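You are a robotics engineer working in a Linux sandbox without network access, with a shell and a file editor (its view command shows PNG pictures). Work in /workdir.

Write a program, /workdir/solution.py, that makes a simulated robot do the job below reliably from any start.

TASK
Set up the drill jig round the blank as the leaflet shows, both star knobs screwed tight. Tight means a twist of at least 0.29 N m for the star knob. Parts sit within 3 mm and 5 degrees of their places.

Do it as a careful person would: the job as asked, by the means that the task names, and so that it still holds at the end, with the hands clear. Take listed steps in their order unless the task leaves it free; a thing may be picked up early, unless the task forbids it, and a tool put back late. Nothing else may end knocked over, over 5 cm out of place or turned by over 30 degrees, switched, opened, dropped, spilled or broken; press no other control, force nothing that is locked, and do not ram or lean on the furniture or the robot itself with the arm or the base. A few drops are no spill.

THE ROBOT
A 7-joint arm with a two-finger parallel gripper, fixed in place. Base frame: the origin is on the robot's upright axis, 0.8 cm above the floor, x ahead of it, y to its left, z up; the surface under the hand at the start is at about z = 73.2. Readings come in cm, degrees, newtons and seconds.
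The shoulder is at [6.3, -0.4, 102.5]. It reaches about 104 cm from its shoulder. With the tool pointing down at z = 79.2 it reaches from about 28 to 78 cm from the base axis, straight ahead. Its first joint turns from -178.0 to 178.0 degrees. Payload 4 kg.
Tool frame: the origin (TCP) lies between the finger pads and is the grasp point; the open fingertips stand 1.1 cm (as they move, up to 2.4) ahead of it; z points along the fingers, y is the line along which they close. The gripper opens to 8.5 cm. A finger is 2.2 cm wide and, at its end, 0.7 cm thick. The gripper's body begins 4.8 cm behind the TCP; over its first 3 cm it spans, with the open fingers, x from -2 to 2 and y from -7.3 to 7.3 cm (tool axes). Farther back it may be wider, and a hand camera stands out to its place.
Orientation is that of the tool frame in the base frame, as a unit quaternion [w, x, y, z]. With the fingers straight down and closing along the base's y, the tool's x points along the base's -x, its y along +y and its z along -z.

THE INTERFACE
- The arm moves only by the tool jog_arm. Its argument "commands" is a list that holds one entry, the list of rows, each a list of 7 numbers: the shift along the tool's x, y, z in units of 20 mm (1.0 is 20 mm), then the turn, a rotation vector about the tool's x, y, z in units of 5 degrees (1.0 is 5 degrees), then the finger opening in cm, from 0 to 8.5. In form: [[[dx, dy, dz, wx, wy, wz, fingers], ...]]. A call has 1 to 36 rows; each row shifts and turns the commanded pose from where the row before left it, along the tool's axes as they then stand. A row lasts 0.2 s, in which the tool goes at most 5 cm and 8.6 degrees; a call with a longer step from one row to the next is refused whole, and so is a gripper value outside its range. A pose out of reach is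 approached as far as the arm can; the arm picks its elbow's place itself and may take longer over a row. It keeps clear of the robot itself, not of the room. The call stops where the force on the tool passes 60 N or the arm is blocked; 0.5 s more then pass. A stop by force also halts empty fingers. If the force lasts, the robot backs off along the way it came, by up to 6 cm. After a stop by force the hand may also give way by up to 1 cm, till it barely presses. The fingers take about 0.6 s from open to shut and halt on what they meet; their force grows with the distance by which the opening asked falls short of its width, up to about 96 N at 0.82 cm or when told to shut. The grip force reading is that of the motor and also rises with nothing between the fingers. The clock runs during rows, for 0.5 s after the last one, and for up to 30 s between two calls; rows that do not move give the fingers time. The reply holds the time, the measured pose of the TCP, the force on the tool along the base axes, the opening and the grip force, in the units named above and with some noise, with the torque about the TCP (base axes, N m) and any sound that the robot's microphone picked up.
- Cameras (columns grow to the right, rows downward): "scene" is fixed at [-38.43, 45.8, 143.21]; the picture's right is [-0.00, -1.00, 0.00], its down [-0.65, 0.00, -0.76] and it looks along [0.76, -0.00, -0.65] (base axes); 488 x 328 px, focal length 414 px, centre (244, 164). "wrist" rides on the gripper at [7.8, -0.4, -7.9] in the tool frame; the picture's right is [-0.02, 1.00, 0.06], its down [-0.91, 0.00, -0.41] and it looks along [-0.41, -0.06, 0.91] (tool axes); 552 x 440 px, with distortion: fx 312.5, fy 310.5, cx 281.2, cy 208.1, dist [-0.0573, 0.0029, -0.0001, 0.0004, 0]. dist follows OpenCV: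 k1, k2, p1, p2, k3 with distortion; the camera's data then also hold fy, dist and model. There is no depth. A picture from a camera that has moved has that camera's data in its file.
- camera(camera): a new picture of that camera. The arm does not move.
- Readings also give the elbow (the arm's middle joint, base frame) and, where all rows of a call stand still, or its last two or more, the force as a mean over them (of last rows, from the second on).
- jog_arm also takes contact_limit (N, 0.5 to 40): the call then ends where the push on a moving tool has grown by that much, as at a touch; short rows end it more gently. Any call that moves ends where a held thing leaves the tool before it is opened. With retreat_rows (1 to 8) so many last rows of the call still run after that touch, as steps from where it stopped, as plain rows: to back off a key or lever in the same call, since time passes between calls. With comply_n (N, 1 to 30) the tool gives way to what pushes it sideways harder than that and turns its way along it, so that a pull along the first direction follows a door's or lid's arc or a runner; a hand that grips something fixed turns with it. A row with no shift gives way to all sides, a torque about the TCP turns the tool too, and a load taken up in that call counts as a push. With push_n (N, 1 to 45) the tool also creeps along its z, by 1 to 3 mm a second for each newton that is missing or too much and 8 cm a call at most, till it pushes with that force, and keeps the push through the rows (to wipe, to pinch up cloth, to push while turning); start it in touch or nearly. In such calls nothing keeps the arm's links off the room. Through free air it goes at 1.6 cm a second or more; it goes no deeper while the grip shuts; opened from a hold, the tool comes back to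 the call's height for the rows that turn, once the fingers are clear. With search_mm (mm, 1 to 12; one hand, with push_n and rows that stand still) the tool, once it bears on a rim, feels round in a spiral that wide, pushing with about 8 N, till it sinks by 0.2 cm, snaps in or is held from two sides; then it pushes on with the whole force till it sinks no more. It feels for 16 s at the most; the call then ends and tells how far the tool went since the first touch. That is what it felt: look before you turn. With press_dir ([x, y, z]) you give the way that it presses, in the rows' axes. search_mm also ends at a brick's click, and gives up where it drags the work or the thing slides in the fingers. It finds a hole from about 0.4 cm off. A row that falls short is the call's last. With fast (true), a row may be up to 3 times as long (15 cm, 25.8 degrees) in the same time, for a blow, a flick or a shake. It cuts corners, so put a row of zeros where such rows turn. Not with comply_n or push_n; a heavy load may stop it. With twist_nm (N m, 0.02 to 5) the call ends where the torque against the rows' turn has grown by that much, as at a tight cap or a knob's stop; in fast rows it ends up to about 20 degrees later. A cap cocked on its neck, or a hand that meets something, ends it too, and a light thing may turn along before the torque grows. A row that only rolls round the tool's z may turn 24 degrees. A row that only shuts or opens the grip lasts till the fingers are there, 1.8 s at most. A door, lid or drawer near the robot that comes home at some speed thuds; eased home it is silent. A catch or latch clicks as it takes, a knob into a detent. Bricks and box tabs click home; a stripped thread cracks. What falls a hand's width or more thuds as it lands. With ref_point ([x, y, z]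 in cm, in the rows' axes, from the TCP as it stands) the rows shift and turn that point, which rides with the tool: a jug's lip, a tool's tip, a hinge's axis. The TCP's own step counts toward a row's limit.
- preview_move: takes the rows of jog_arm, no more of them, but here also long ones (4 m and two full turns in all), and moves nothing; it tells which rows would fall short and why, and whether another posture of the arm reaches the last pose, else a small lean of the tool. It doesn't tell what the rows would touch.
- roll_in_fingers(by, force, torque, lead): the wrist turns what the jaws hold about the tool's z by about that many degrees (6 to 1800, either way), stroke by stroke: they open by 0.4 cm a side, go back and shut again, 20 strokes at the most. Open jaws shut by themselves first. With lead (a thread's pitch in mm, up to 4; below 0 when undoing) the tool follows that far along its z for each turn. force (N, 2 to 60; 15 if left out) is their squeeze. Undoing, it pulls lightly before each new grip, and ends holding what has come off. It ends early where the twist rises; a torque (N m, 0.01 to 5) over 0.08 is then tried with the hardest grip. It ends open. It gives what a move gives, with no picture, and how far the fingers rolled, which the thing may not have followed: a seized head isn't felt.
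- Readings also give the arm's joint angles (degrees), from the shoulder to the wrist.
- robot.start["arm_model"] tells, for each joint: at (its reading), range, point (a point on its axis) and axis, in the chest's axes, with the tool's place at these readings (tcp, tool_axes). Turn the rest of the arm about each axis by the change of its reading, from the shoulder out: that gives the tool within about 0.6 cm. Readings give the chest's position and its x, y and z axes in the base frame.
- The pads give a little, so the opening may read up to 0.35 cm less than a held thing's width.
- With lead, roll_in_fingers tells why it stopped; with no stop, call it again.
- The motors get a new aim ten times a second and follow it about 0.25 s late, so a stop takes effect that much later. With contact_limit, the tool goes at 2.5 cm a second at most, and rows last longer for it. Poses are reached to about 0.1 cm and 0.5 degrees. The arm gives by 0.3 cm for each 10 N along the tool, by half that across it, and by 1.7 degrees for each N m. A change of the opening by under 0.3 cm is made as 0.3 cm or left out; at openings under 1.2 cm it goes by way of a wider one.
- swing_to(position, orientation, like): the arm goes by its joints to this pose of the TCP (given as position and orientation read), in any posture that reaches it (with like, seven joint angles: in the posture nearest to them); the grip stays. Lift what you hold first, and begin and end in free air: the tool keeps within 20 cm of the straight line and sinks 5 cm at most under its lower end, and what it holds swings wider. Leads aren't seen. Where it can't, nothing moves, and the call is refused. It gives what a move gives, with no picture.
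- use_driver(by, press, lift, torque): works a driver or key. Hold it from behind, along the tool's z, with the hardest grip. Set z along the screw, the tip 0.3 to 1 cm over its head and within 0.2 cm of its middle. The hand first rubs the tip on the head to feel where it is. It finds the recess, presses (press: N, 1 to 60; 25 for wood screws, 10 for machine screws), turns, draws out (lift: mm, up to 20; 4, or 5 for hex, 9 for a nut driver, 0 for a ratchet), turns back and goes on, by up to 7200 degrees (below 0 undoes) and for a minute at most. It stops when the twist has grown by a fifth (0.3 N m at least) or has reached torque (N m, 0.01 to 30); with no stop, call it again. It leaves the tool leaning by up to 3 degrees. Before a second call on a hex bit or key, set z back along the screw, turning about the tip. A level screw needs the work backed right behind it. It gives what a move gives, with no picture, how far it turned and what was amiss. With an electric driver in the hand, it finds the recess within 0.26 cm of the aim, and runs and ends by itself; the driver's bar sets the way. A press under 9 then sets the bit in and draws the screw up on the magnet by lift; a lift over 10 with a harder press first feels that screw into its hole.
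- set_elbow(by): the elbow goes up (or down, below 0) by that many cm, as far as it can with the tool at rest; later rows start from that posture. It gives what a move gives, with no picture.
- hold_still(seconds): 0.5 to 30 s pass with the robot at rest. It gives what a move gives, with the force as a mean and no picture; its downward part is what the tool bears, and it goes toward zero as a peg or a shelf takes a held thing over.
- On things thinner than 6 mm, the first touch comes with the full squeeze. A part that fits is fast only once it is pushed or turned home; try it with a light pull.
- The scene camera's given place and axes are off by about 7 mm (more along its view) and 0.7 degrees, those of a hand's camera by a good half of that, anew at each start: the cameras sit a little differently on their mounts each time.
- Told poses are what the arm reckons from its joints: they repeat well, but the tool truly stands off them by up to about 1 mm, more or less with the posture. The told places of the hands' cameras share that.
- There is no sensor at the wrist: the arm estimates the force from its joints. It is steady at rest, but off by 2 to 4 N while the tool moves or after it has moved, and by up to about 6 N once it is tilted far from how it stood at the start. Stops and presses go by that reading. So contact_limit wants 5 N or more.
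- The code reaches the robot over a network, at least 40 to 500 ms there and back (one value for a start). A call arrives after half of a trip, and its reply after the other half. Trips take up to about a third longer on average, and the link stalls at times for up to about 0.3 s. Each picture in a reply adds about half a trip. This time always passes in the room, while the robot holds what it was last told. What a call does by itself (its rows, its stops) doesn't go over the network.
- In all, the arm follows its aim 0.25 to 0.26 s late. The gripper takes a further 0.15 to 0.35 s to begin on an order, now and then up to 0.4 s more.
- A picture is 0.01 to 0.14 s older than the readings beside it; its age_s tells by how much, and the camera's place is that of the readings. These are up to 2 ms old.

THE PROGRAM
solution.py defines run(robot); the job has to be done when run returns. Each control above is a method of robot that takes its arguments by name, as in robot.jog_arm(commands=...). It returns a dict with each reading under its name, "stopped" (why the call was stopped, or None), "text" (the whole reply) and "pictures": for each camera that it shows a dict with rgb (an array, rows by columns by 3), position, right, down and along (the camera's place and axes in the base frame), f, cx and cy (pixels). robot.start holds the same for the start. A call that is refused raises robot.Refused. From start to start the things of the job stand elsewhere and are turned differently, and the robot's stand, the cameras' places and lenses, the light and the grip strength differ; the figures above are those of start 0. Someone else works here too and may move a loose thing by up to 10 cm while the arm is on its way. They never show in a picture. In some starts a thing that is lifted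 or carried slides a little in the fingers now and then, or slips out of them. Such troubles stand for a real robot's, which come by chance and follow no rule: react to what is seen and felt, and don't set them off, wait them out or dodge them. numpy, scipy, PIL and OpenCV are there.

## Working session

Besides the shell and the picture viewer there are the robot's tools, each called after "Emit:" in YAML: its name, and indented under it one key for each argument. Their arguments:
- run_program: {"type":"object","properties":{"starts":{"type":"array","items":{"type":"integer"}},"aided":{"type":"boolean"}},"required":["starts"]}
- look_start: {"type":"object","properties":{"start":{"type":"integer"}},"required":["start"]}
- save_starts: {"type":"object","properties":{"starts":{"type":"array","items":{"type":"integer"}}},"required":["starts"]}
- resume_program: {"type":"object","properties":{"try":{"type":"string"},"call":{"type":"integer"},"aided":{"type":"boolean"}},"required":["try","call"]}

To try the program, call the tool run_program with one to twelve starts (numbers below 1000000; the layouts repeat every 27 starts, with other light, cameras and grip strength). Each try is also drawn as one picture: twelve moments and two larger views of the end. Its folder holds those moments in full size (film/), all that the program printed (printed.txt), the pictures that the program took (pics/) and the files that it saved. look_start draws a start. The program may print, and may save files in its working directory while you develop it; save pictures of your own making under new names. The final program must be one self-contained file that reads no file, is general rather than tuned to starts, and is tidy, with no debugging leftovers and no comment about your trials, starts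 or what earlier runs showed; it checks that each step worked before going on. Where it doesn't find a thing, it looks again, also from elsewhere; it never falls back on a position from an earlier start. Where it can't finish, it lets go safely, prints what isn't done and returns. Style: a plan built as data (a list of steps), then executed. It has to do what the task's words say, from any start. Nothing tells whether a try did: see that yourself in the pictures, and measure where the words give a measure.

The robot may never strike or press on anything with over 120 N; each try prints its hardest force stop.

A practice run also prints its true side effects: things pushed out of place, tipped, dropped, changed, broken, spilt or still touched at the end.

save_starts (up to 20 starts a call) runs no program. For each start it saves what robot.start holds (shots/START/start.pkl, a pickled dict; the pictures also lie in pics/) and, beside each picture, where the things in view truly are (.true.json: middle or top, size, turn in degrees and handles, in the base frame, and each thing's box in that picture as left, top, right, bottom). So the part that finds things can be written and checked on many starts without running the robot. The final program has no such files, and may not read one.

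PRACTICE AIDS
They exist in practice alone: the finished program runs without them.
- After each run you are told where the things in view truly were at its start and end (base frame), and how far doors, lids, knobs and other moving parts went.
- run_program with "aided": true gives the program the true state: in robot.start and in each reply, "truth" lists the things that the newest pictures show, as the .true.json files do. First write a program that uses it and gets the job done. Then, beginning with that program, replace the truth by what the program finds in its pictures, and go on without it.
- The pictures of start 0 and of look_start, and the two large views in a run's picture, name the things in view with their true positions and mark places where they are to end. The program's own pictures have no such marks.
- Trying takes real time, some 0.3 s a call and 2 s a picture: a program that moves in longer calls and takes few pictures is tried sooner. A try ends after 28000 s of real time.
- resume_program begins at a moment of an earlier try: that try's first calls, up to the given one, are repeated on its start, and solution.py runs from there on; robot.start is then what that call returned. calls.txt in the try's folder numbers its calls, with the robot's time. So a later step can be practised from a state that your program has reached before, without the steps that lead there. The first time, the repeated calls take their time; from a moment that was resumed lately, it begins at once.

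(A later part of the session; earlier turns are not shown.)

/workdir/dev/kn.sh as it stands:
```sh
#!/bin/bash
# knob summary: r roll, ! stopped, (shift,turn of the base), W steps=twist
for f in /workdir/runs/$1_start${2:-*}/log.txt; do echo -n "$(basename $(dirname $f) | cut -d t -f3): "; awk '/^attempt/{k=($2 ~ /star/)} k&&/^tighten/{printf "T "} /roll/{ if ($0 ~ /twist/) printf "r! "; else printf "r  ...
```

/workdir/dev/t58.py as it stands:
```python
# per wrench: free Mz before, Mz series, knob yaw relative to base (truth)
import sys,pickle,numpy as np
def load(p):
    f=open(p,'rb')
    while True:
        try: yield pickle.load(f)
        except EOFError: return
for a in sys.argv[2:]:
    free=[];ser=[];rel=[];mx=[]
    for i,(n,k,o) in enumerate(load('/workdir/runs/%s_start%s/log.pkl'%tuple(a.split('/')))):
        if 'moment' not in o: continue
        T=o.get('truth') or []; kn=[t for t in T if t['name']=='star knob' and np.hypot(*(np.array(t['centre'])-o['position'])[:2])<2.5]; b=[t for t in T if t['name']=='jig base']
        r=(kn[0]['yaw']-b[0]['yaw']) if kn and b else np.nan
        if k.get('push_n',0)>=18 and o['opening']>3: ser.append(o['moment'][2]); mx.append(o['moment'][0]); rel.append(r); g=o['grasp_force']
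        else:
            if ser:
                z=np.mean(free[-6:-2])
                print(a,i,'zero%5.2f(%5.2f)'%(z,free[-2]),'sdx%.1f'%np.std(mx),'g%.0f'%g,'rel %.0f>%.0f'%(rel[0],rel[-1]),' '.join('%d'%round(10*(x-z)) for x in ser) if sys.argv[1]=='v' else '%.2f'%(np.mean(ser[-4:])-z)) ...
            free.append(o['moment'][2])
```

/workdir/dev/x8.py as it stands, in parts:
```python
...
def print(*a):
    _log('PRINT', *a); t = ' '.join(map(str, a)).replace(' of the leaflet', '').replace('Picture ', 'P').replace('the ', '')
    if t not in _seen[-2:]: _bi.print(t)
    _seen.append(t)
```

Emit:
run_program:
  starts: [200,201,202,203,204,205,206,207,208,209,210,211]

```text
start 200: the program ran to its end; ended at 1410 s after 519 calls; force stops 0; side effects: none; picture: runs/024_start200/film.png
truly, at the start (base frame, cm): jig base middle [60.0, 19.7, 76.9], turned -92.0 degrees; locating pin middle [58.3, 48.7, 74.8], turned -94.0 degrees; rest button middle [38.4, -3.4, 74.3], turned 161.0 degrees; locating pin middle [46.0, 34.4, 74.8], turned 132.0 degrees; rest button middle [54.3, 43.1, 74.3], turned 61.0 degrees; aluminium blank middle [69.9, 40.6, 73.7], turned 68.0 degrees; bush plate middle [44.2, 20.2, 74.7], turned 87.0 degrees; gold drill bush middle [77.3, 44.2, 74.3], turned 94.0 degrees; black drill bush middle [61.0, 36.8, 74.3], turned -131.0 degrees; black drill bush middle [63.2, 46.2, 74.3], turned -13.0 degrees; gold drill bush middle [59.0, 0.1, 74.3], turned -59.0 degrees; spacer middle [53.5, 37.9, 74.7], turned 86.0 degrees; thick washer middle [46.8, -0.3, 74.8], turned 88.0 degrees; spacer middle [54.5, -6.2, 74.7], turned -108.0 degrees; thick washer middle [44.5, -8.5, 74.8], turned 68.0 degrees; star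 knob middle [74.9, -10.6, 74.7], turned 20.0 degrees
truly, at the end (base frame, cm): jig base middle [59.2, 18.4, 76.9], turned -87.0 degrees; rest button middle [61.0, 18.5, 75.0], turned -166.0 degrees; aluminium blank middle [59.2, 18.5, 76.9], turned 93.0 degrees; bush plate middle [59.2, 18.5, 78.6], turned 93.0 degrees; gold drill bush middle [59.0, 22.9, 79.1], turned 162.0 degrees; black drill bush middle [59.2, 17.0, 79.1], turned -87.0 degrees; black drill bush middle [59.1, 20.0, 79.1], turned 32.0 degrees; gold drill bush middle [59.4, 14.1, 79.1], turned -37.0 degrees; thick washer middle [59.6, 9.0, 79.4], turned 145.0 degrees; spacer middle [58.8, 27.9, 76.5], turned -15.0 degrees; thick washer middle [58.7, 27.9, 79.4], turned 137.0 degrees; star knob middle [59.6, 9.0, 81.3], turned -77.0 degrees; star knob middle [58.7, 27.8, 81.3], turned -66.0 degrees; plate rest middle [45.7, 19.9, 73.6], turned -110.0 degrees; drill jig leaflet middle [81.2, 16.4, 86.8], turned -102.0 degrees; pin rail middle [50.9, 47.4, 73.8], turned -102.0 degrees
Picture 9 of the leaflet: the star knob is not where it was.
The jig is set up and both knobs are tight.

start 201: the program ran to its end; ended at 1111 s after 447 calls; force stops 0; side effects: none; picture: runs/024_start201/film.png
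truly, at the start (base frame, cm): jig base middle [36.9, 39.2, 78.0], turned -32.0 degrees; locating pin middle [17.1, 48.8, 76.0], turned -158.0 degrees; rest button middle [18.9, 53.0, 75.6], turned -56.0 degrees; locating pin middle [16.1, 62.8, 76.0], turned 119.0 degrees; rest button middle [21.1, 48.7, 75.6], turned -137.0 degrees; aluminium blank middle [25.5, 56.2, 75.0], turned -26.0 degrees; bush plate middle [30.5, 29.6, 76.1], turned 158.0 degrees; gold drill bush middle [19.5, 66.1, 75.6], turned 44.0 degrees; black drill bush middle [28.1, 63.4, 75.6], turned 76.0 degrees; black drill bush middle [27.8, 67.4, 75.6], turned 43.0 degrees; gold drill bush middle [27.5, 25.9, 75.6], turned 128.0 degrees; spacer middle [16.0, 36.5, 75.9], turned -52.0 degrees; thick washer middle [52.3, 31.3, 76.1], turned -23.0 degrees; spacer middle [56.3, 17.3, 75.9], turned 97.0 degrees; thick washer middle [60.0, 29.1, 76.1], turned 180.0 degrees; star knob middle [68.0, 30.9, 76.0], turned -72.0 degrees
truly, at the end (base frame, cm): jig base middle [37.1, 38.9, 78.0], turned -33.0 degrees; aluminium blank middle [37.1, 39.0, 77.9], turned 146.0 degrees; bush plate middle [37.1, 39.0, 79.6], turned 147.0 degrees; gold drill bush middle [33.7, 41.2, 80.0], turned 35.0 degrees; black drill bush middle [38.2, 38.2, 80.0], turned -30.0 degrees; black drill bush middle [35.9, 39.7, 80.0], turned -62.0 degrees; gold drill bush middle [40.5, 36.7, 80.0], turned 141.0 degrees; thick washer middle [44.4, 34.1, 80.3], turned -82.0 degrees; spacer middle [29.7, 43.8, 77.6], turned -140.0 degrees; thick washer middle [29.7, 43.8, 80.3], turned -120.0 degrees; star knob middle [29.7, 43.8, 82.1], turned -170.0 degrees; star knob middle [44.4, 34.1, 82.1], turned -155.0 degrees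; plate rest middle [30.4, 30.6, 75.0], turned -42.0 degrees; pin rail middle [12.1, 46.1, 75.1], turned -42.0 degrees; drill jig leaflet middle [54.7, 57.8, 87.6], turned -41.0 degrees; washer pegs middle [56.1, 30.1, 75.3], turned -15.0 degrees
The jig is set up and both knobs are tight.

start 202: the program ran to its end; ended at 1074 s after 438 calls; force stops 0; side effects: none; picture: runs/024_start202/film.png
truly, at the start (base frame, cm): jig base middle [59.1, 16.6, 77.9], turned -73.0 degrees; locating pin middle [48.3, 39.6, 75.9], turned 166.0 degrees; rest button middle [54.0, 29.7, 75.4], turned 4.0 degrees; locating pin middle [35.5, 38.6, 75.9], turned 156.0 degrees; rest button middle [56.4, 0.1, 75.4], turned 55.0 degrees; aluminium blank middle [61.2, -9.6, 74.8], turned 95.0 degrees; bush plate middle [45.7, 6.3, 75.9], turned 104.0 degrees; gold drill bush middle [48.2, 28.1, 75.4], turned 139.0 degrees; black drill bush middle [53.1, 40.0, 75.4], turned 173.0 degrees; black drill bush middle [68.6, -15.1, 75.4], turned -15.0 degrees; gold drill bush middle [67.6, 17.6, 75.4], turned -18.0 degrees; spacer middle [66.3, 23.9, 75.7], turned 158.0 degrees; thick washer middle [71.1, 46.9, 75.9], turned -169.0 degrees; spacer middle [59.2, 38.5, 75.7], turned 93.0 degrees; thick washer middle [62.8, 44.8, 75.9], turned 21.0 degrees; star knob middle [50.2, -12.1, 75.8], turned 94.0 degrees
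truly, at the end (base frame, cm): jig base middle [59.1, 16.6, 77.9], turned -73.0 degrees; aluminium blank middle [59.1, 16.6, 77.8], turned -73.0 degrees; bush plate middle [59.1, 16.6, 79.6], turned -73.0 degrees; gold drill bush middle [60.4, 12.6, 80.0], turned 125.0 degrees; black drill bush middle [59.5, 15.3, 80.0], turned -128.0 degrees; black drill bush middle [58.7, 18.0, 80.0], turned 103.0 degrees; gold drill bush middle [57.9, 20.7, 80.0], turned -56.0 degrees; spacer middle [61.8, 7.8, 77.5], turned 11.0 degrees; thick washer middle [56.5, 25.4, 80.3], turned -145.0 degrees; thick washer middle [61.8, 7.9, 80.3], turned -39.0 degrees; star knob middle [56.5, 25.4, 82.2], turned 163.0 degrees; star knob middle [61.8, 7.8, 82.2], turned 17.0 degrees; drill jig leaflet middle [80.2, 20.9, 87.8], turned -77.0 degrees; pin rail middle [39.3, 35.8, 74.9], turned -84.0 degrees; plate rest middle [46.4, 7.7, 74.8], turned -87.0 degrees; washer pegs middle [67.0, 45.9, 75.1], turned -167.0 degrees
The jig is set up and both knobs are tight.

start 203: the program ran to its end; ended at 1477 s after 684 calls; force stops 0; side effects: none; picture: runs/024_start203/film.png
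truly, at the start (base frame, cm): jig base middle [36.4, 63.3, 77.5], turned -44.0 degrees; locating pin middle [21.9, 64.5, 75.6], turned 9.0 degrees; rest button middle [42.0, 43.8, 75.1], turned 91.0 degrees; locating pin middle [36.1, 36.6, 75.6], turned 163.0 degrees; rest button middle [23.6, 74.4, 75.1], turned 56.0 degrees; aluminium blank middle [13.9, 76.6, 74.6], turned -28.0 degrees; bush plate middle [27.8, 46.4, 75.8], turned 141.0 degrees; gold drill bush middle [52.3, 30.7, 75.1], turned 151.0 degrees; black drill bush middle [45.2, 35.3, 75.1], turned 62.0 degrees; black drill bush middle [11.8, 65.3, 75.1], turned -161.0 degrees; gold drill bush middle [16.3, 87.0, 75.1], turned -43.0 degrees; spacer middle [38.0, 46.5, 75.5], turned -32.0 degrees; thick washer middle [47.9, 41.6, 75.7], turned -31.0 degrees; spacer middle [57.1, 51.6, 75.5], turned -173.0 degrees; thick washer middle [54.9, 36.6, 75.7], turned 134.0 degrees; star knob middle [7.5, 70.1, 75.5], turned 88.0 degrees
truly, at the end (base frame, cm): jig base middle [36.2, 63.0, 77.5], turned -44.0 degrees; aluminium blank middle [36.2, 63.1, 77.5], turned -44.0 degrees; bush plate middle [36.2, 63.1, 79.1], turned 136.0 degrees; gold drill bush middle [33.3, 65.9, 79.5], turned 153.0 degrees; black drill bush middle [35.3, 64.0, 79.5], turned 156.0 degrees; black drill bush middle [37.2, 62.1, 79.5], turned 82.0 degrees; gold drill bush middle [39.1, 60.3, 79.5], turned -108.0 degrees; thick washer middle [42.4, 57.1, 79.8], turned 1.0 degrees; spacer middle [30.0, 69.1, 77.2], turned -89.0 degrees; thick washer middle [30.1, 69.0, 79.8], turned -168.0 degrees; star knob middle [30.0, 69.0, 81.6], turned 127.0 degrees; star knob middle [42.4, 57.0, 81.6], turned -168.0 degrees; drill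 jig leaflet middle [47.4, 77.2, 88.1], turned -36.0 degrees; plate rest middle [26.0, 47.5, 74.7], turned -33.0 degrees; pin rail middle [6.7, 62.1, 74.7], turned -36.0 degrees; washer pegs middle [51.4, 39.1, 75.0], turned -35.0 degrees
The jig is set up and both knobs are tight.

start 204: the program ran to its end; ended at 1321 s after 486 calls; force stops 0; side effects: none; picture: runs/024_start204/film.png
truly, at the start (base frame, cm): jig base middle [29.0, 54.8, 78.8], turned -36.0 degrees; locating pin middle [4.8, 61.6, 76.7], turned -46.0 degrees; rest button middle [-2.6, 66.0, 76.1], turned 36.0 degrees; locating pin middle [26.5, 46.3, 76.7], turned 39.0 degrees; rest button middle [3.5, 77.1, 76.1], turned -28.0 degrees; aluminium blank middle [11.8, 70.1, 75.5], turned -54.0 degrees; bush plate middle [17.0, 40.6, 76.7], turned 162.0 degrees; gold drill bush middle [37.9, 29.1, 76.1], turned -103.0 degrees; black drill bush middle [42.7, 44.5, 76.1], turned -112.0 degrees; black drill bush middle [0.1, 49.9, 76.1], turned 18.0 degrees; gold drill bush middle [12.6, 53.2, 76.1], turned 176.0 degrees; spacer middle [28.7, 65.5, 76.5], turned -60.0 degrees; thick washer middle [42.5, 38.3, 76.8], turned -72.0 degrees; spacer middle [10.0, 58.7, 76.5], turned -153.0 degrees; thick washer middle [48.4, 32.7, 76.8], turned -58.0 degrees; star knob middle [29.7, 32.2, 76.6], turned 109.0 degrees
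truly, at the end (base frame, cm): 
The jig is set up and both knobs are tight.

start 205: the program ran to its end; ended at 1363 s after 527 calls; force stops 0; side effects: none; picture: runs/024_start205/film.png
truly, at the start (base frame, cm): jig base middle [39.7, 57.6, 77.5], turned -38.0 degrees; locating pin middle [1.0, 63.5, 75.4], turned 24.0 degrees; rest button middle [30.6, 54.2, 74.9], turned 130.0 degrees; locating pin middle [26.2, 43.0, 75.4], turned -127.0 degrees; rest button middle [52.9, 48.4, 74.9], turned 168.0 degrees; aluminium blank middle [47.7, 35.0, 74.4], turned 167.0 degrees; bush plate middle [29.5, 46.8, 75.4], turned 146.0 degrees; gold drill bush middle [14.8, 71.7, 74.9], turned -93.0 degrees; black drill bush middle [43.5, 43.5, 74.9], turned 129.0 degrees; black drill bush middle [18.8, 49.9, 74.9], turned -57.0 degrees; gold drill bush middle [71.4, 50.2, 74.9], turned -62.0 degrees; spacer middle [23.8, 73.2, 75.3], turned -116.0 degrees; thick washer middle [21.6, 60.6, 75.4], turned 54.0 degrees; spacer middle [34.7, 52.2, 75.3], turned -89.0 degrees; thick washer middle [26.6, 67.4, 75.4], turned -125.0 degrees; star knob middle [23.3, 86.4, 75.4], turned 52.0 degrees
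truly, at the end (base frame, cm): jig base middle [39.7, 57.6, 77.5], turned -38.0 degrees; aluminium blank middle [39.7, 57.6, 77.4], turned -39.0 degrees; bush plate middle [39.7, 57.6, 79.2], turned 142.0 degrees; gold drill bush middle [43.0, 54.9, 79.6], turned -118.0 degrees; black drill bush middle [40.8, 56.7, 79.6], turned -136.0 degrees; black drill bush middle [38.6, 58.5, 79.6], turned 1.0 degrees; gold drill bush middle [36.3, 60.3, 79.6], turned -38.0 degrees; spacer middle [32.5, 63.3, 77.1], turned 23.0 degrees; thick washer middle [47.0, 51.8, 79.9], turned 64.0 degrees; thick washer middle [32.5, 63.3, 79.9], turned 174.0 degrees; star knob middle [32.5, 63.3, 81.8], turned -87.0 degrees; star knob middle [46.9, 51.9, 81.8], turned 70.0 degrees; washer pegs middle [24.2, 64.1, 74.6], turned 55.0 degrees; drill jig leaflet middle [49.4, 73.0, 86.6], turned -44.0 degrees; plate rest middle [31.7, 46.2, 74.3], turned -36.0 degrees; pin rail middle [11.1, 61.0, 74.4], turned -37.0 degrees
Picture 5 of the leaflet: the spacer left the fingers.
The jig is set up and both knobs are tight.

start 206: the program ran to its end; ended at 1086 s after 435 calls; force stops 0; side effects: none; picture: runs/024_start206/film.png
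truly, at the start (base frame, cm): jig base middle [29.9, 50.9, 77.2], turned -32.0 degrees; locating pin middle [4.2, 76.8, 75.1], turned 136.0 degrees; rest button middle [29.3, 41.4, 74.6], turned -27.0 degrees; locating pin middle [1.3, 58.3, 75.1], turned 29.0 degrees; rest button middle [7.0, 44.6, 74.6], turned 64.0 degrees; aluminium blank middle [10.7, 67.0, 74.0], turned -38.0 degrees; bush plate middle [18.3, 38.2, 75.1], turned -28.0 degrees; gold drill bush middle [-5.3, 50.1, 74.6], turned 43.0 degrees; black drill bush middle [21.0, 66.0, 74.6], turned -135.0 degrees; black drill bush middle [55.4, 44.7, 74.6], turned -76.0 degrees; gold drill bush middle [16.0, 77.7, 74.6], turned 92.0 degrees; spacer middle [5.4, 55.2, 74.9], turned -105.0 degrees; thick washer middle [34.4, 33.9, 75.0], turned 159.0 degrees; spacer middle [14.0, 50.4, 74.9], turned 167.0 degrees; thick washer middle [41.4, 30.2, 75.0], turned 136.0 degrees; star knob middle [48.3, 44.3, 75.0], turned 134.0 degrees
truly, at the end (base frame, cm): jig base middle [29.9, 50.9, 77.2], turned -34.0 degrees; aluminium blank middle [30.0, 50.9, 77.1], turned -33.0 degrees; bush plate middle [30.0, 51.0, 78.9], turned -34.0 degrees; gold drill bush middle [26.3, 53.4, 79.4], turned 36.0 degrees; black drill bush middle [31.2, 50.2, 79.4], turned -69.0 degrees; black drill bush middle [28.7, 51.8, 79.4], turned 35.0 degrees; gold drill bush middle [33.7, 48.5, 79.4], turned 72.0 degrees; spacer middle [22.0, 56.2, 76.8], turned -18.0 degrees; thick washer middle [37.8, 45.7, 79.7], turned 116.0 degrees; thick washer middle [22.1, 56.1, 79.7], turned 177.0 degrees; star knob middle [37.8, 45.7, 81.6], turned -13.0 degrees; star knob middle [22.1, 56.2, 81.6], turned 35.0 degrees; plate rest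 middle [19.8, 39.4, 74.0], turned -28.0 degrees; drill jig leaflet middle [44.0, 68.2, 86.0], turned -33.0 degrees; pin rail middle [-0.3, 53.3, 74.0], turned -33.0 degrees; washer pegs middle [37.8, 31.9, 74.3], turned -28.0 degrees
The jig is set up and both knobs are tight.

start 207: the program ran to its end; ended at 1087 s after 445 calls; force stops 0; side effects: none; picture: runs/024_start207/film.png
truly, at the start (base frame, cm): jig base middle [43.5, 42.3, 78.0], turned -62.0 degrees; locating pin middle [17.1, 46.1, 75.9], turned 86.0 degrees; rest button middle [37.2, 58.3, 75.4], turned 68.0 degrees; locating pin middle [60.6, 29.9, 75.9], turned -53.0 degrees; rest button middle [45.6, 10.2, 75.4], turned -90.0 degrees; aluminium blank middle [27.9, 65.0, 74.8], turned -50.0 degrees; bush plate middle [27.5, 35.9, 75.8], turned 125.0 degrees; gold drill bush middle [38.6, 68.9, 75.4], turned 11.0 degrees; black drill bush middle [49.3, 48.8, 75.4], turned -166.0 degrees; black drill bush middle [27.0, 47.0, 75.4], turned 68.0 degrees; gold drill bush middle [30.1, 43.4, 75.4], turned 42.0 degrees; spacer middle [35.4, 38.7, 75.7], turned -60.0 degrees; thick washer middle [47.3, 19.1, 76.0], turned -22.0 degrees; spacer middle [21.2, 60.5, 75.7], turned 82.0 degrees; thick washer middle [54.0, 13.5, 76.0], turned -27.0 degrees; star knob middle [62.2, 21.7, 75.8], turned 21.0 degrees
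truly, at the end (base frame, cm): jig base middle [43.3, 42.1, 78.0], turned -64.0 degrees; aluminium blank middle [43.3, 42.1, 78.0], turned -64.0 degrees; bush plate middle [43.3, 42.1, 79.8], turned 116.0 degrees; gold drill bush middle [41.3, 46.2, 80.3], turned 31.0 degrees; black drill bush middle [44.0, 40.8, 80.3], turned -146.0 degrees; black drill bush middle [42.7, 43.5, 80.3], turned 161.0 degrees; gold drill bush middle [45.3, 38.1, 80.3], turned 2.0 degrees; spacer middle [47.6, 33.5, 77.7], turned -4.0 degrees; thick washer middle [47.6, 33.5, 80.6], turned 11.0 degrees; thick washer middle [39.1, 50.8, 80.6], turned 6.0 degrees; star knob middle [39.1, 50.8, 82.6], turned -103.0 degrees; star knob middle [47.6, 33.5, 82.6], turned -144.0 degrees; drill jig leaflet middle [59.9, 54.7, 86.8], turned -54.0 degrees; plate rest middle [29.9, 34.3, 74.7], turned -53.0 degrees; pin rail middle [16.3, 54.8, 74.8], turned -55.0 degrees; washer pegs middle [50.5, 16.2, 75.1], turned -40.0 degrees
Picture 2 of the leaflet: the rest button left the fingers.
The jig is set up and both knobs are tight.

start 208: the program ran to its end; ended at 1089 s after 482 calls; force stops 0; side effects: none; picture: runs/024_start208/film.png
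truly, at the start (base frame, cm): jig base middle [40.8, 44.8, 77.1], turned -45.0 degrees; locating pin middle [55.6, 15.5, 75.2], turned 85.0 degrees; rest button middle [26.9, 53.7, 74.7], turned 179.0 degrees; locating pin middle [29.3, 76.8, 75.2], turned -121.0 degrees; rest button middle [16.9, 62.0, 74.7], turned -65.0 degrees; aluminium blank middle [24.5, 66.1, 74.2], turned -29.0 degrees; bush plate middle [30.7, 35.8, 75.2], turned -40.0 degrees; gold drill bush middle [34.3, 60.3, 74.7], turned -72.0 degrees; black drill bush middle [35.0, 40.2, 74.7], turned -166.0 degrees; black drill bush middle [32.3, 56.1, 74.7], turned -140.0 degrees; gold drill bush middle [42.4, 19.7, 74.7], turned -59.0 degrees; spacer middle [31.8, 42.6, 75.0], turned 97.0 degrees; thick washer middle [52.6, 34.5, 75.3], turned 116.0 degrees; spacer middle [68.9, 27.8, 75.0], turned 164.0 degrees; thick washer middle [57.9, 29.1, 75.3], turned 142.0 degrees; star knob middle [41.8, 54.9, 75.1], turned 178.0 degrees
truly, at the end (base frame, cm): 
The jig is set up and both knobs are tight.

start 209: the program ran to its end; ended at 1255 s after 516 calls; force stops 0; side effects: none; picture: runs/024_start209/film.png
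truly, at the start (base frame, cm): jig base middle [31.7, 52.9, 77.2], turned -61.0 degrees; locating pin middle [25.8, 72.0, 75.2], turned 177.0 degrees; rest button middle [14.9, 56.6, 74.8], turned 42.0 degrees; locating pin middle [6.3, 65.8, 75.2], turned -108.0 degrees; rest button middle [26.3, 82.6, 74.8], turned -153.0 degrees; aluminium blank middle [19.6, 71.0, 74.2], turned -47.0 degrees; bush plate middle [22.8, 40.7, 75.4], turned 113.0 degrees; gold drill bush middle [37.3, 60.1, 74.8], turned 166.0 degrees; black drill bush middle [58.1, 39.6, 74.8], turned 140.0 degrees; black drill bush middle [15.7, 63.0, 74.8], turned 176.0 degrees; gold drill bush middle [21.7, 79.2, 74.8], turned 103.0 degrees; spacer middle [53.3, 38.0, 75.1], turned 96.0 degrees; thick washer middle [34.1, 34.2, 75.5], turned -5.0 degrees; spacer middle [24.6, 51.3, 75.1], turned -51.0 degrees; thick washer middle [41.6, 31.2, 75.5], turned 160.0 degrees; star knob middle [41.5, 55.5, 75.2], turned -128.0 degrees
truly, at the end (base frame, cm): jig base middle [31.7, 53.0, 77.2], turned -61.0 degrees; aluminium blank middle [31.7, 53.0, 77.1], turned -61.0 degrees; bush plate middle [31.7, 52.9, 78.7], turned 119.0 degrees; gold drill bush middle [33.7, 49.5, 79.2], turned 144.0 degrees; black drill bush middle [31.0, 54.1, 79.2], turned -134.0 degrees; black drill bush middle [32.3, 51.7, 79.2], turned -144.0 degrees; gold drill bush middle [29.7, 56.5, 79.2], turned 90.0 degrees; thick washer middle [35.9, 45.5, 79.4], turned -14.0 degrees; spacer middle [35.9, 45.4, 76.8], turned 22.0 degrees; thick washer middle [27.5, 60.5, 79.4], turned 171.0 degrees; star knob middle [35.9, 45.4, 81.2], turned 100.0 degrees; star knob middle [27.5, 60.5, 81.2], turned -136.0 degrees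; drill jig leaflet middle [48.1, 68.3, 86.8], turned -44.0 degrees; plate rest middle [22.3, 42.5, 74.3], turned -60.0 degrees; pin rail middle [4.5, 61.0, 74.3], turned -46.0 degrees; washer pegs middle [37.9, 32.7, 74.7], turned -21.0 degrees
The jig is set up and both knobs are tight.

start 210: the program ran to its end; ended at 1821 s after 798 calls; force stops 0; side effects: none; picture: runs/024_start210/film.png
truly, at the start (base frame, cm): jig base middle [51.4, 40.3, 78.1], turned -58.0 degrees; locating pin middle [23.9, 61.3, 76.2], turned -124.0 degrees; rest button middle [70.2, 22.1, 75.7], turned 87.0 degrees; locating pin middle [25.6, 58.4, 76.2], turned 50.0 degrees; rest button middle [68.6, 27.2, 75.7], turned -16.0 degrees; aluminium blank middle [35.6, 63.5, 75.1], turned 123.0 degrees; bush plate middle [38.3, 33.7, 76.3], turned 127.0 degrees; gold drill bush middle [33.2, 55.0, 75.7], turned -159.0 degrees; black drill bush middle [14.4, 53.6, 75.7], turned 134.0 degrees; black drill bush middle [55.1, 13.8, 75.7], turned -94.0 degrees; gold drill bush middle [40.9, 41.2, 75.7], turned -12.0 degrees; spacer middle [31.0, 59.4, 76.0], turned -25.0 degrees; thick washer middle [62.9, 25.4, 76.3], turned -56.0 degrees; spacer middle [36.8, 47.2, 76.0], turned -136.0 degrees; thick washer middle [64.8, 17.9, 76.3], turned -104.0 degrees; star knob middle [56.3, 8.4, 76.1], turned -56.0 degrees
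truly, at the end (base frame, cm): jig base middle [51.3, 40.3, 78.1], turned -58.0 degrees; aluminium blank middle [51.4, 40.3, 78.1], turned 122.0 degrees; bush plate middle [51.3, 40.3, 79.7], turned 122.0 degrees; gold drill bush middle [49.2, 43.8, 80.2], turned 172.0 degrees; black drill bush middle [50.6, 41.5, 80.2], turned 152.0 degrees; black drill bush middle [52.0, 39.2, 80.2], turned -36.0 degrees; gold drill bush middle [53.5, 36.9, 80.2], turned -23.0 degrees; spacer middle [46.7, 47.8, 77.8], turned 24.0 degrees; thick washer middle [55.9, 32.8, 80.5], turned 13.0 degrees; thick washer middle [46.7, 47.8, 80.5], turned -46.0 degrees; star knob middle [46.7, 47.8, 82.3], turned -153.0 degrees; star knob middle [56.0, 32.8, 82.3], turned -118.0 degrees; drill jig leaflet middle [66.4, 56.1, 87.1], turned -50.0 degrees; plate rest middle [37.8, 34.8, 75.2], turned -42.0 degrees; pin rail middle [23.3, 51.2, 75.2], turned -50.0 degrees; washer pegs middle [63.9, 21.7, 75.5], turned -77.0 degrees
Picture 9 of the leaflet: the star knob is not in its seat.
The jig is set up and both knobs are tight.

start 211: the program ran to its end; ended at 1154 s after 467 calls; force stops 0; side effects: none; picture: runs/024_start211/film.png
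truly, at the start (base frame, cm): jig base middle [47.0, 50.8, 77.4], turned 121.0 degrees; locating pin middle [16.3, 66.4, 75.5], turned -75.0 degrees; rest button middle [59.4, 33.9, 75.0], turned 82.0 degrees; locating pin middle [23.3, 48.7, 75.5], turned -149.0 degrees; rest button middle [44.8, 37.5, 75.0], turned -76.0 degrees; aluminium blank middle [27.8, 75.3, 74.4], turned -46.0 degrees; bush plate middle [37.0, 33.4, 75.6], turned -54.0 degrees; gold drill bush middle [27.3, 58.4, 75.0], turned -17.0 degrees; black drill bush middle [21.0, 60.7, 75.0], turned -10.0 degrees; black drill bush middle [47.9, 24.7, 75.0], turned 129.0 degrees; gold drill bush middle [37.3, 66.7, 75.0], turned 46.0 degrees; spacer middle [21.5, 65.7, 75.3], turned -143.0 degrees; thick washer middle [50.4, 28.7, 75.6], turned -40.0 degrees; spacer middle [70.5, 37.9, 75.3], turned -58.0 degrees; thick washer middle [57.5, 25.5, 75.6], turned 169.0 degrees; star knob middle [28.5, 48.4, 75.4], turned -30.0 degrees
truly, at the end (base frame, cm): jig base middle [47.0, 50.8, 77.4], turned 121.0 degrees; aluminium blank middle [47.0, 50.8, 77.4], turned -59.0 degrees; bush plate middle [47.0, 50.8, 79.1], turned -59.0 degrees; gold drill bush middle [44.9, 54.4, 79.5], turned -39.0 degrees; black drill bush middle [46.3, 52.0, 79.5], turned 39.0 degrees; black drill bush middle [47.7, 49.7, 79.5], turned 170.0 degrees; gold drill bush middle [49.2, 47.3, 79.5], turned 23.0 degrees; spacer middle [42.4, 58.5, 77.1], turned -103.0 degrees; thick washer middle [51.6, 43.2, 79.8], turned -38.0 degrees; spacer middle [51.6, 43.2, 77.1], turned 27.0 degrees; thick washer middle [42.4, 58.4, 79.8], turned -166.0 degrees; star knob middle [51.6, 43.2, 81.6], turned 135.0 degrees; star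 knob middle [42.4, 58.4, 81.6], turned -152.0 degrees; drill jig leaflet middle [57.4, 66.7, 88.0], turned -46.0 degrees; plate rest middle [37.2, 36.0, 74.5], turned -61.0 degrees; pin rail middle [14.0, 58.1, 75.6], turned -52.0 degrees
The jig is set up and both knobs are tight.
```

```bash
cd /workdir; dev/kn.sh 024 | cut -c1-420; python3 dev/t58.py v 024/200 024/203 024/204 024/209 024/210 | cut -c1-130 | sed 's/rel nan>nan//'
```

```text
200: T r (0.7,1) r! (0.5,-0) W8=-0.00 r! W11=0.88 h0.13 | [the star knob is not where it was.] T r r r! W8=-0.00 r! W8=0.11 r! (0.4,1) W7=0.90 h-0.07 | 
201: T r r r! W10=0.28 r! W11=0.79 h0.09 | T r r r! W8=0.04 r! W14=0.77 h0.11 | 
202: T r r r! W15=0.78 h0.09 | T r r r! W8=0.10 r! W7=0.77 h0.07 | 
203: T r r r! W18=0.40 r! W9=0.35 r! W11=0.42 r! W11=0.41 r! W10=0.41 r! W11=0.44 r! W11=0.47 h0.10 | T r r r! W8=0.15 r! W8=0.20 r! W16=0.42 r! W12=0.45 h0.03 | 
204: T r r r! W9=0.18 r! W17=0.89 h0.05 | T r r r! W8=0.09 r! W15=0.81 h0.03 | 
205: T r r r! W8=0.20 r! W18=0.63 h0.08 | T r r r! W18=0.73 h0.13 | 
206: T r r r! W8=0.15 r! W9=0.83 h0.13 | T r r r! W18=0.60 h0.12 | 
207: T r r r! W8=0.21 r! W7=0.77 h0.14 | T r r r! W18=0.60 h0.11 | 
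208: T r r r! W18=0.46 r! W18=0.74 h-0.01 | T r r r! W8=0.16 r! W18=0.66 h0.11 | 
209: T r r r! W8=0.09 r! W18=0.41 r! W18=0.69 h0.08 | T r r r! W18=0.39 r! W18=0.64 h0.08 | 
210: T r r r! W8=0.02 r! W9=0.82 h0.12 | T r r (1.4,0) r W8=0.11 r! (3.0,-0) W11=0.25 r W8=0.07 r W8=0.14 r W18=0.35 r W18=0.33 r W8=0.19 r W18=0.52 r W8=0.16 r W18=0.63 [the star knob is not in its seat.] T (4.6,0) r! W8=0.07 r! W12=0.78 h0.09 | 
211: T r r r! W18=0.47 r! W18=0.61 h0.14 | T r r r! W18=0.54 r! W18=0.58 h0.10 | 
024/200 343 zero 0.10( 0.07) sdx0.1 g42  0 0 0 -1 -1 -1 -1 -2 -2
024/200 373 zero 0.06(-0.14) sdx0.3 g43  -2 0 1 5 6 5 2 7 5 8 10 12
024/200 461 zero 0.12( 0.08) sdx0.1 g50  0 0 -1 -1 0 0 0 0 0
024/200 488 zero 0.02( 0.01) sdx0.3 g33  0 1 1 1 1 -3 1 -1 -2
024/200 514 zero-0.02(-0.23) sdx0.6 g49  2 4 4 3 9 11 5 11
024/203 354 zero-0.10(-0.17) sdx0.3 g26  0 0 -1 -2 0 2 2 2 3 3 2 4 2 2 2 4 2 4 5
024/203 382 zero-0.05( 0.08) sdx0.1 g32  0 5 4 3 3 4 3 2 1 -1
024/203 412 zero-0.02(-0.16) sdx0.1 g28  3 4 4 4 4 4 3 3 3 2 1 -1
024/203 443 zero-0.04(-0.03) sdx0.1 g32  3 2 4 5 4 4 3 2 2 1 2 -1
024/203 472 zero-0.06(-0.11) sdx0.1 g35  2 4 4 4 4 4 3 3 2 2 0
024/203 503 zero-0.12(-0.43) sdx0.1 g30  3 4 4 4 4 5 5 3 4 2 1 -1
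024/203 533 zero-0.09( 0.00) sdx0.1 g33  2 4 5 5 4 4 3 3 3 2 1 0
024/203 586 zero-0.12(-0.14) sdx0.1 g34  0 1 1 2 2 1 1 2 1
024/203 613 zero-0.06( 0.01) sdx0.1 g31  0 2 2 3 2 1 2 0 -1
024/203 648 zero-0.12(-0.31) sdx0.1 g27  1 4 5 4 3 4 3 5 5 3 4 4 3 3 2 1 0
024/203 679 zero-0.06(-0.07) sdx0.1 g33  2 5 4 4 5 5 4 3 4 3 2 1 -1
024/204 359 zero-0.00( 0.00) sdx0.6 g53  0 2 1 1 0 2 0 2 4 0
024/204 395 zero 0.00( 0.23) sdx0.6 g51  -3 3 2 6 6 2 7 9 3 8 1 2 12 4 -1 9 13 14
024/204 447 zero-0.04(-0.11) sdx0.9 g54  0 1 1 0 -2 -2 1 4 0
024/204 481 zero-0.01(-0.04) sdx0.8 g47  -5 1 7 1 3 -1 1 10 6 9 4 1 3 10 11 8
024/209 342 zero 0.10(-0.06) sdx0.2 g36  -2 0 1 0 0 0 -3 -2 -1
024/209 378 zero-0.03(-0.05) sdx0.1 g33  1 2 3 3 4 4 4 2 3 2 3 3 4 4 4 2 2 3 5
024/209 414 zero-0.11(-0.15) sdx0.2 g36  1 4 5 3 5 4 3 3 3 4 2 3 5 6 5 7 7 6 6
024/209 475 zero-0.05(-0.04) sdx0.2 g33  -1 2 2 3 2 2 2 3 3 4 2 4 3 4 4 2 4 3 2
024/209 511 zero-0.00(-0.06) sdx0.1 g35  0 3 4 3 3 3 3 3 4 4 4 4 3 4 2 5 6 8 7
024/210 334 zero 0.19( 0.17) sdx0.6 g46  0 0 0 1 -3 0 -3 1 -2
024/210 362 zero 0.12( 0.41) sdx0.3 g41  -1 3 2 5 2 7 5 8 10 11
024/210 416 zero 0.12( 0.03) sdx0.1 g42  -1 -2 1 0 2 1 1 0 1
024/210 446 zero 0.10( 0.13) sdx0.2 g0  2 2 2 2 1 3 2 3 1 2 1 -1
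024/210 473 zero 0.05( 0.15) sdx0.1 g4  0 2 1 0 0 0 0 1 1
024/210 500 zero 0.11( 0.15) sdx0.1 g2  1 2 1 2 0 1 1 1 2
024/210 537 zero 0.02(-0.04) sdx0.1 g2  2 1 2 4 3 4 3 3 3 2 2 1 3 3 3 2 3 2 3
024/210 575 zero 0.06( 0.06) sdx0.1 g3  2 3 1 1 2 2 1 2 3 3 4 3 3 2 2 2 2 3 2
024/210 603 zero 0.11( 0.07) sdx0.1 g3  2 3 1 2 2 2 1 1 1
024/210 641 zero-0.28( 0.10) sdx0.3 g3  4 5 6 3 5 6 5 5 4 4 4 5 4 3 5 4 4 4 3
024/210 668 zero 0.11( 0.04) sdx0.1 g2  1 3 1 2 0 2 2 1 2
024/210 706 zero-0.28( 0.06) sdx0.3 g3  4 4 5 6 8 6 5 4 4 3 4 4 4 5 5 5 4 4 4
024/210 762 zero 0.18(-0.01) sdx0.9 g47  1 -1 1 -4 4 -5 0 4 1
024/210 793 zero 0.05(-0.18) sdx0.8 g48  2 8 7 3 3 -1 10 5 0 3 12 3 13
```

```bash
cd /workdir && cat > dev/t59.py <<'EOF'
# per wrench: z (mm*10 rel. to first), opening, Mz
import sys,pickle,numpy as np
def load(p):
    f=open(p,'rb')
    while True:
        try: yield pickle.load(f)
        except EOFError: return
for a in sys.argv[1:]:
    ser=[];z0=0
    for i,(n,k,o) in enumerate(load('/workdir/runs/%s_start%s/log.pkl'%tuple(a.split('/')))):
        if 'moment' not in o: continue
        if k.get('push_n',0)>=12 and 'search_mm' not in k: ser.append((o['position'][2]-z0,o['opening'],o['wrist_force'][2],k['push_n'],o['grasp_force']))
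        else:
            if len(ser)>3:
                s=np.array(ser); print(a,i,'push%.0f g%.0f'%(s[0,3],s[:,4].mean()),'op %.2f>%.2f'%(s[0,1],s[-1,1]),'Fz %.0f'%s[:,2].mean(),'dz',' '.join('%d'%round(-10*x) for x in s[::2,0]))
            ser=[]; z0=o['position'][2]
EOF
python3 dev/t59.py 024/203 024/209 024/208 024/211 024/205 024/201 024/200| cut -c1-120; awk '/^attempt #15/{k=1} k' runs/024_start210/log.txt | grep -v "push_n.: [123][0-9]" | sed -n 8,62p | sed 's/J\[.*//' | cut -c1-175
```

```text
024/203 354 push25 g28 op 3.80>3.69 Fz 24 dz 0 2 8 13 18 20 20 21 21 21
024/203 382 push26 g36 op 3.80>3.72 Fz 25 dz 0 1 3 4 6
024/203 412 push23 g32 op 3.77>3.72 Fz 23 dz 1 3 4 5 7 9
024/203 443 push26 g36 op 3.77>3.72 Fz 24 dz 0 3 4 5 7 8
024/203 472 push27 g38 op 3.77>3.77 Fz 26 dz 0 2 4 5 6 8
024/203 503 push25 g35 op 3.77>3.72 Fz 24 dz 0 2 3 4 6 8
024/203 533 push25 g37 op 3.77>3.72 Fz 24 dz 1 2 4 5 7 8
024/203 586 push25 g35 op 3.80>3.77 Fz 25 dz 0 1 1 1 1
024/203 613 push25 g34 op 3.85>3.77 Fz 24 dz 0 1 3 5 7
024/203 648 push20 g31 op 3.77>3.77 Fz 20 dz 0 1 2 3 4 5 6 7 9
024/203 679 push25 g37 op 3.77>3.77 Fz 24 dz 0 2 3 4 5 7 9
024/209 342 push25 g36 op 3.80>3.71 Fz 25 dz 0 0 0 2 4
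024/209 378 push25 g35 op 3.77>3.68 Fz 25 dz 0 0 1 1 3 4 5 6 8 10
024/209 414 push25 g36 op 3.77>3.77 Fz 25 dz 0 1 3 4 6 7 9 10 11 11
024/209 475 push25 g35 op 3.80>3.71 Fz 25 dz 0 0 0 1 1 2 4 5 6 8
024/209 511 push25 g36 op 3.77>3.71 Fz 24 dz 0 0 2 4 5 6 8 10 11 12
024/208 350 push29 g40 op 3.76>3.67 Fz 29 dz 0 0 0 0 0 0 0 2 2 3
024/208 387 push24 g34 op 3.72>3.63 Fz 23 dz 0 0 0 2 2 3 3 4 5 6
024/208 440 push24 g33 op 3.72>3.63 Fz 24 dz 0 0 0 1 1
024/208 477 push25 g37 op 3.72>3.72 Fz 25 dz 0 0 0 0 1 1 2 3 4 5
024/211 327 push26 g36 op 3.91>3.84 Fz 25 dz 0 0 0 0 0 1 1 3 4 5
024/211 364 push26 g36 op 3.88>3.84 Fz 25 dz 0 1 2 3 4 5 6 7 8 9
024/211 425 push26 g37 op 3.88>3.88 Fz 25 dz 0 0 0 0 0 1 1 2 4 5
024/211 462 push25 g36 op 3.88>3.84 Fz 25 dz 0 1 2 2 3 4 5 6 8 9
024/205 412 push25 g34 op 4.00>3.97 Fz 25 dz 0 0 1 1 1
024/205 449 push25 g35 op 4.03>3.97 Fz 25 dz 0 0 0 1 2 2 3 4 5 6
024/205 522 push25 g36 op 4.03>4.08 Fz 24 dz 0 0 0 0 0 1 1 1 1 2
024/201 326 push29 g41 op 3.89>3.89 Fz 29 dz 0 0 0 0 0 0
024/201 356 push26 g35 op 3.83>3.75 Fz 25 dz 0 0 0 0 1 1
024/201 409 push28 g41 op 3.89>3.89 Fz 28 dz 0 0 0 0 1
024/201 442 push27 g36 op 3.89>3.75 Fz 27 dz 0 0 1 1 1 2 2 2
024/200 343 push29 g42 op 4.12>4.12 Fz 29 dz 0 0 0 0 0
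024/200 373 push29 g42 op 4.07>4.07 Fz 30 dz 0 0 0 1 1 2
024/200 461 push30 g50 op 4.12>4.12 Fz 29 dz 0 0 0 0 0
024/200 488 push23 g33 op 4.05>4.05 Fz 23 dz 0 0 0 0 0
024/200 514 push30 g50 op 4.16>4.16 Fz 30 dz 0 1 1 1
    371 t919 jog_ n1 g0.0  -> <[56.27  8.43 78.35] [ 7.34  0.34 -0.14]> F[0. 0. 1.] M[-0.05  0.15  0.16] op3.88/76    
  close_on <star knob [56.26  8.43 74.52] y93.3 t0.0 m0.73> => None <star knob [-0.04 -0.    3.83] y-85.9 t179.7 m0.73>
insert #15:star knob
    372 t927 jog_ n36 g0.0  -> <[46.65 47.79 86.47] [83.68  0.15  0.17]> F[-1. -1. -0.] M[-0.19 -0.28 -0.01] op3.88/75    
    373 t928 jog_ n1 g0.0  -> <[46.69 47.79 86.85] [83.68  0.31  0.18]> F[-0.  0.  0.] M[-0.21 -0.09 -0.06] op3.88/76    
    374 pic 66
  see_held view => True <star knob [-0.02  0.01  3.83] y-87.4 t179.7 m0.59><star knob [46.69 47.79 83.02] y171.0 t0.2 m0.59>
  track_jig view => <jig base [51.31 40.2  74.52] y121.8 t0.0 m1.00> 
    375 t930 jog_ n1 g0.0  -> <[46.66 47.66 86.57] [83.51  0.31  0.18]> F[0. 1. 1.] M[-0.33  0.05  0.09] op3.88/75    
    376 t934 jog_ n15 g0.0 {'contact_limit': 8} -> <[46.65 47.67 85.31] [83.68  0.34 -0.31]> F[1. 1. 0.] M[-0.22 -0.05  0.12] op3.88/75  as was asked; the commanded pose now l
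    377 t940 jog_ n20 g0.0 {'push_n': 8} -> <[46.72 47.8  85.23] [-105.94   -0.14   -0.18]> F[-1. -3.  9.] M[-0.04 -0.19  0.05] op3.88/75    
    378 t941 jog_ n1 g0.0  -> <[46.72 47.8  85.23] [-106.01   -0.14   -0.18]> F[-0. -3.  7.] M[0.03 0.09 0.02] op3.88/75    
    379 t944 jog_ n19 g0.0 {'contact_limit': 5} -> <[46.73 47.8  85.23] [-106.01   -0.21   -0.27]> F[-1.  0.  3.] M[-0.12 -0.66  0.02] op3.88/75  as was asked; the commanded p
  start_thread => True 
    380 t945 jog_ n1 g5.0  -> <[46.67 47.7  85.24] [-106.01   -0.3    -0.21]> F[0. 1. 2.] M[-0.06  0.22  0.02] op4.96/0    
tighten #15:star knob
    381 t947 jog_ n1 g5.2  -> <[46.64 47.68 89.56] [-105.94    0.3    -0.37]> F[0. 1. 0.] M[-0.27  0.2   0.16] op5.28/0    
    382 pic 67
  track_jig view => <jig base [51.29 40.25 74.52] y121.8 t0.0 m0.95> 
    383 t949 jog_ n1 g5.2  -> <[46.63 47.74 87.63] [-106.01   -0.05    0.32]> F[0. 1. 1.] M[-0.07  0.07  0.03] op5.28/0    
    384 t951 jog_ n6 g5.2 {'contact_limit': 12} -> <[46.63 47.84 84.7 ] [-105.85   -0.14   -0.18]> F[1. 1. 2.] M[-0.11  0.18  0.22] op5.28/0    
    385 t1013 roll n1 g0.0 {'by': 1080, 'force': 20, 'torque': 0.08, 'lead': 1.5} -> <[46.72 47.78 84.66] [-126.25   -0.51    0.52]> F[0. 0. 1.] M[-0.02  0.17  0.16] op5.55/0 
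    386 t1014 jog_ n2 g5.2  -> <[46.65 47.78 89.55] [-126.26    0.1     0.2 ]> F[ 0.  2. -1.] M[-0.31  0.08 -0.1 ] op5.24/0    
    387 pic 68
  track_jig view => <jig base [51.27 40.25 74.52] y121.8 t0.0 m1.00> 
    388 t1016 jog_ n1 g5.2  -> <[46.56 47.79 87.63] [-126.25    0.36   -0.31]> F[-0.  0.  1.] M[-0.08  0.01  0.04] op5.24/0    
    389 t1018 jog_ n6 g5.2 {'contact_limit': 12} -> <[46.63 47.71 84.68] [-126.25   -0.26    0.  ]> F[ 1. -0.  2.] M[-0.08  0.28  0.23] op5.24/0    
    390 t1080 roll n1 g0.0 {'by': 1080, 'force': 20, 'torque': 0.08, 'lead': 1.5} -> <[46.7  47.76 84.72] [-126.61    0.51   -0.26]> F[-0.  0.  0.] M[-0.1   0.08  0.07] op5.60
    391 t1081 jog_ n2 g5.2  -> <[46.54 47.68 89.46] [-126.61    0.05    0.1 ]> F[ 1.  2. -0.] M[-0.38  0.24  0.2 ] op5.20/0    
    392 pic 69
  track_jig view => <jig base [52.02 39.07 74.52] y121.8 t0.0 m0.84> 
    393 t1083 jog_ n1 g5.2  -> <[47.44 46.67 87.8 ] [-126.61   -0.      0.  ]> F[ 2.  1. -0.] M[-0.07  0.37 -0.06] op5.20/0    
    394 t1085 jog_ n7 g5.2 {'contact_limit': 12} -> <[47.37 46.59 85.94] [-126.51   -0.36   -0.2 ]> F[-1. -1.  3.] M[-0.18  0.01  0.11] op5.20/0  as was asked; the commanded p
    395 t1089 roll n1 g0.0 {'by': 1080, 'force': 20, 'torque': 0.08, 'lead': 1.5} -> <[47.26 46.67 86.34] [-126.41   -0.21   -0.41]> F[0. 1. 2.] M[-0.05  0.29  0.06] op0.00/58
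    396 t1090 jog_ n1 g5.2  -> <[47.36 46.52 89.5 ] [-126.41    0.1    -0.05]> F[-1. -0.  1.] M[ 0.15 -0.16  0.  ] op5.16/0    
    397 pic 70
  track_jig view => <jig base [52.01 39.07 74.52] y121.7 t0.0 m0.85> 
    398 t1092 jog_ n1 g5.2  -> <[47.39 46.56 87.76] [-126.41   -0.05   -0.1 ]> F[ 1. -0.  0.] M[0.03 0.27 0.11] op5.16/0    
    399 t1095 jog_ n7 g5.2 {'contact_limit': 12} -> <[47.36 46.53 85.98] [-126.41   -0.     -0.26]> F[-1. -0.  2.] M[-0.12 -0.03  0.18] op5.16/0  as was asked; the commanded p
    400 t1096 jog_ n3 g5.2  -> <[47.39 46.59 85.84] [-66.08  -0.16   0.03]> F[-0.  1.  1.] M[-0.12 -0.01  0.19] op5.16/0    
    401 t1098 jog_ n3 g5.2  -> <[47.4  46.57 85.86] [-68.24  -0.09  -0.06]> F[-0.  1.  0.] M[-0.21 -0.05  0.18] op5.16/0    
    402 t1099 jog_ n3 g5.2  -> <[47.4  46.56 85.85] [-70.05  -0.09  -0.07]> F[0. 2. 1.] M[-0.31  0.02  0.13] op5.16/0    
    403 t1101 jog_ n3 g5.2  -> <[47.45 46.56 85.95] [-72.43  -0.09  -0.07]> F[-0.  1. -0.] M[-0.06 -0.13  0.13] op5.16/0    
    404 t1102 jog_ n3 g5.2  -> <[47.43 46.56 85.92] [-74.31  -0.16   0.02]> F[-0.  1.  0.] M[-0.06 -0.09  0.03] op5.16/0    
    405 t1104 jog_ n1 g0.0  -> <[47.09 46.47 85.95] [-74.47   0.19  -0.43]> F[-5. -2.  4.] M[0.   0.16 0.03] op3.44/79    
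    406 t1106 jog_ n1 g3.3  -> <[47.08 46.47 85.96] [-74.47   0.28  -0.36]> F[1. 1. 1.] M[ 0.    0.05 -0.02] op3.48/5    
    416 t1124 jog_ n1 g4.9  -> <[46.72 46.48 85.56] [-89.6   -0.16  -0.49]> F[2. 0. 2.] M[0.11 0.32 0.18] op4.96/0    
    417 t1125 jog_ n1 g4.9  -> <[47.11 46.57 87.71] [-90.08  -0.32   0.65]> F[-1.  0. -0.] M[-0.1  -0.08 -0.13] op4.96/0    
    418 t1126 jog_ n1 g4.9  -> <[46.73 46.45 88.55] [-89.68  -0.     0.  ]> F[ 0. -0. -1.] M[ 0.13  0.22 -0.08] op4.96/0    
  wrench <star knob [47.37 46.58 80.7 ] y121.7 t0.0 m0.85> => 0.11 
    419 t1128 jog_ n1 g5.2  -> <[47.35 46.57 89.48] [-89.68  -0.     0.  ]> F[-1.  0. -1.] M[-0.2  -0.08  0.07] op5.24/0    
    420 pic 71
  track_jig view => <jig base [51.99 39.1  74.52] y121.8 t0.0 m0.91> 
    421 t1130 jog_ n1 g5.2  -> <[47.35 46.61 87.76] [-89.68  -0.     0.  ]> F[-0.  0.  2.] M[-0.1   0.03  0.12] op5.24/0    
    422 t1132 jog_ n7 g5.2 {'contact_limit': 12} -> <[47.38 46.57 84.61] [-89.68  -0.08  -0.08]> F[1. 0. 2.] M[-0.13  0.15  0.25] op5.24/0    
```

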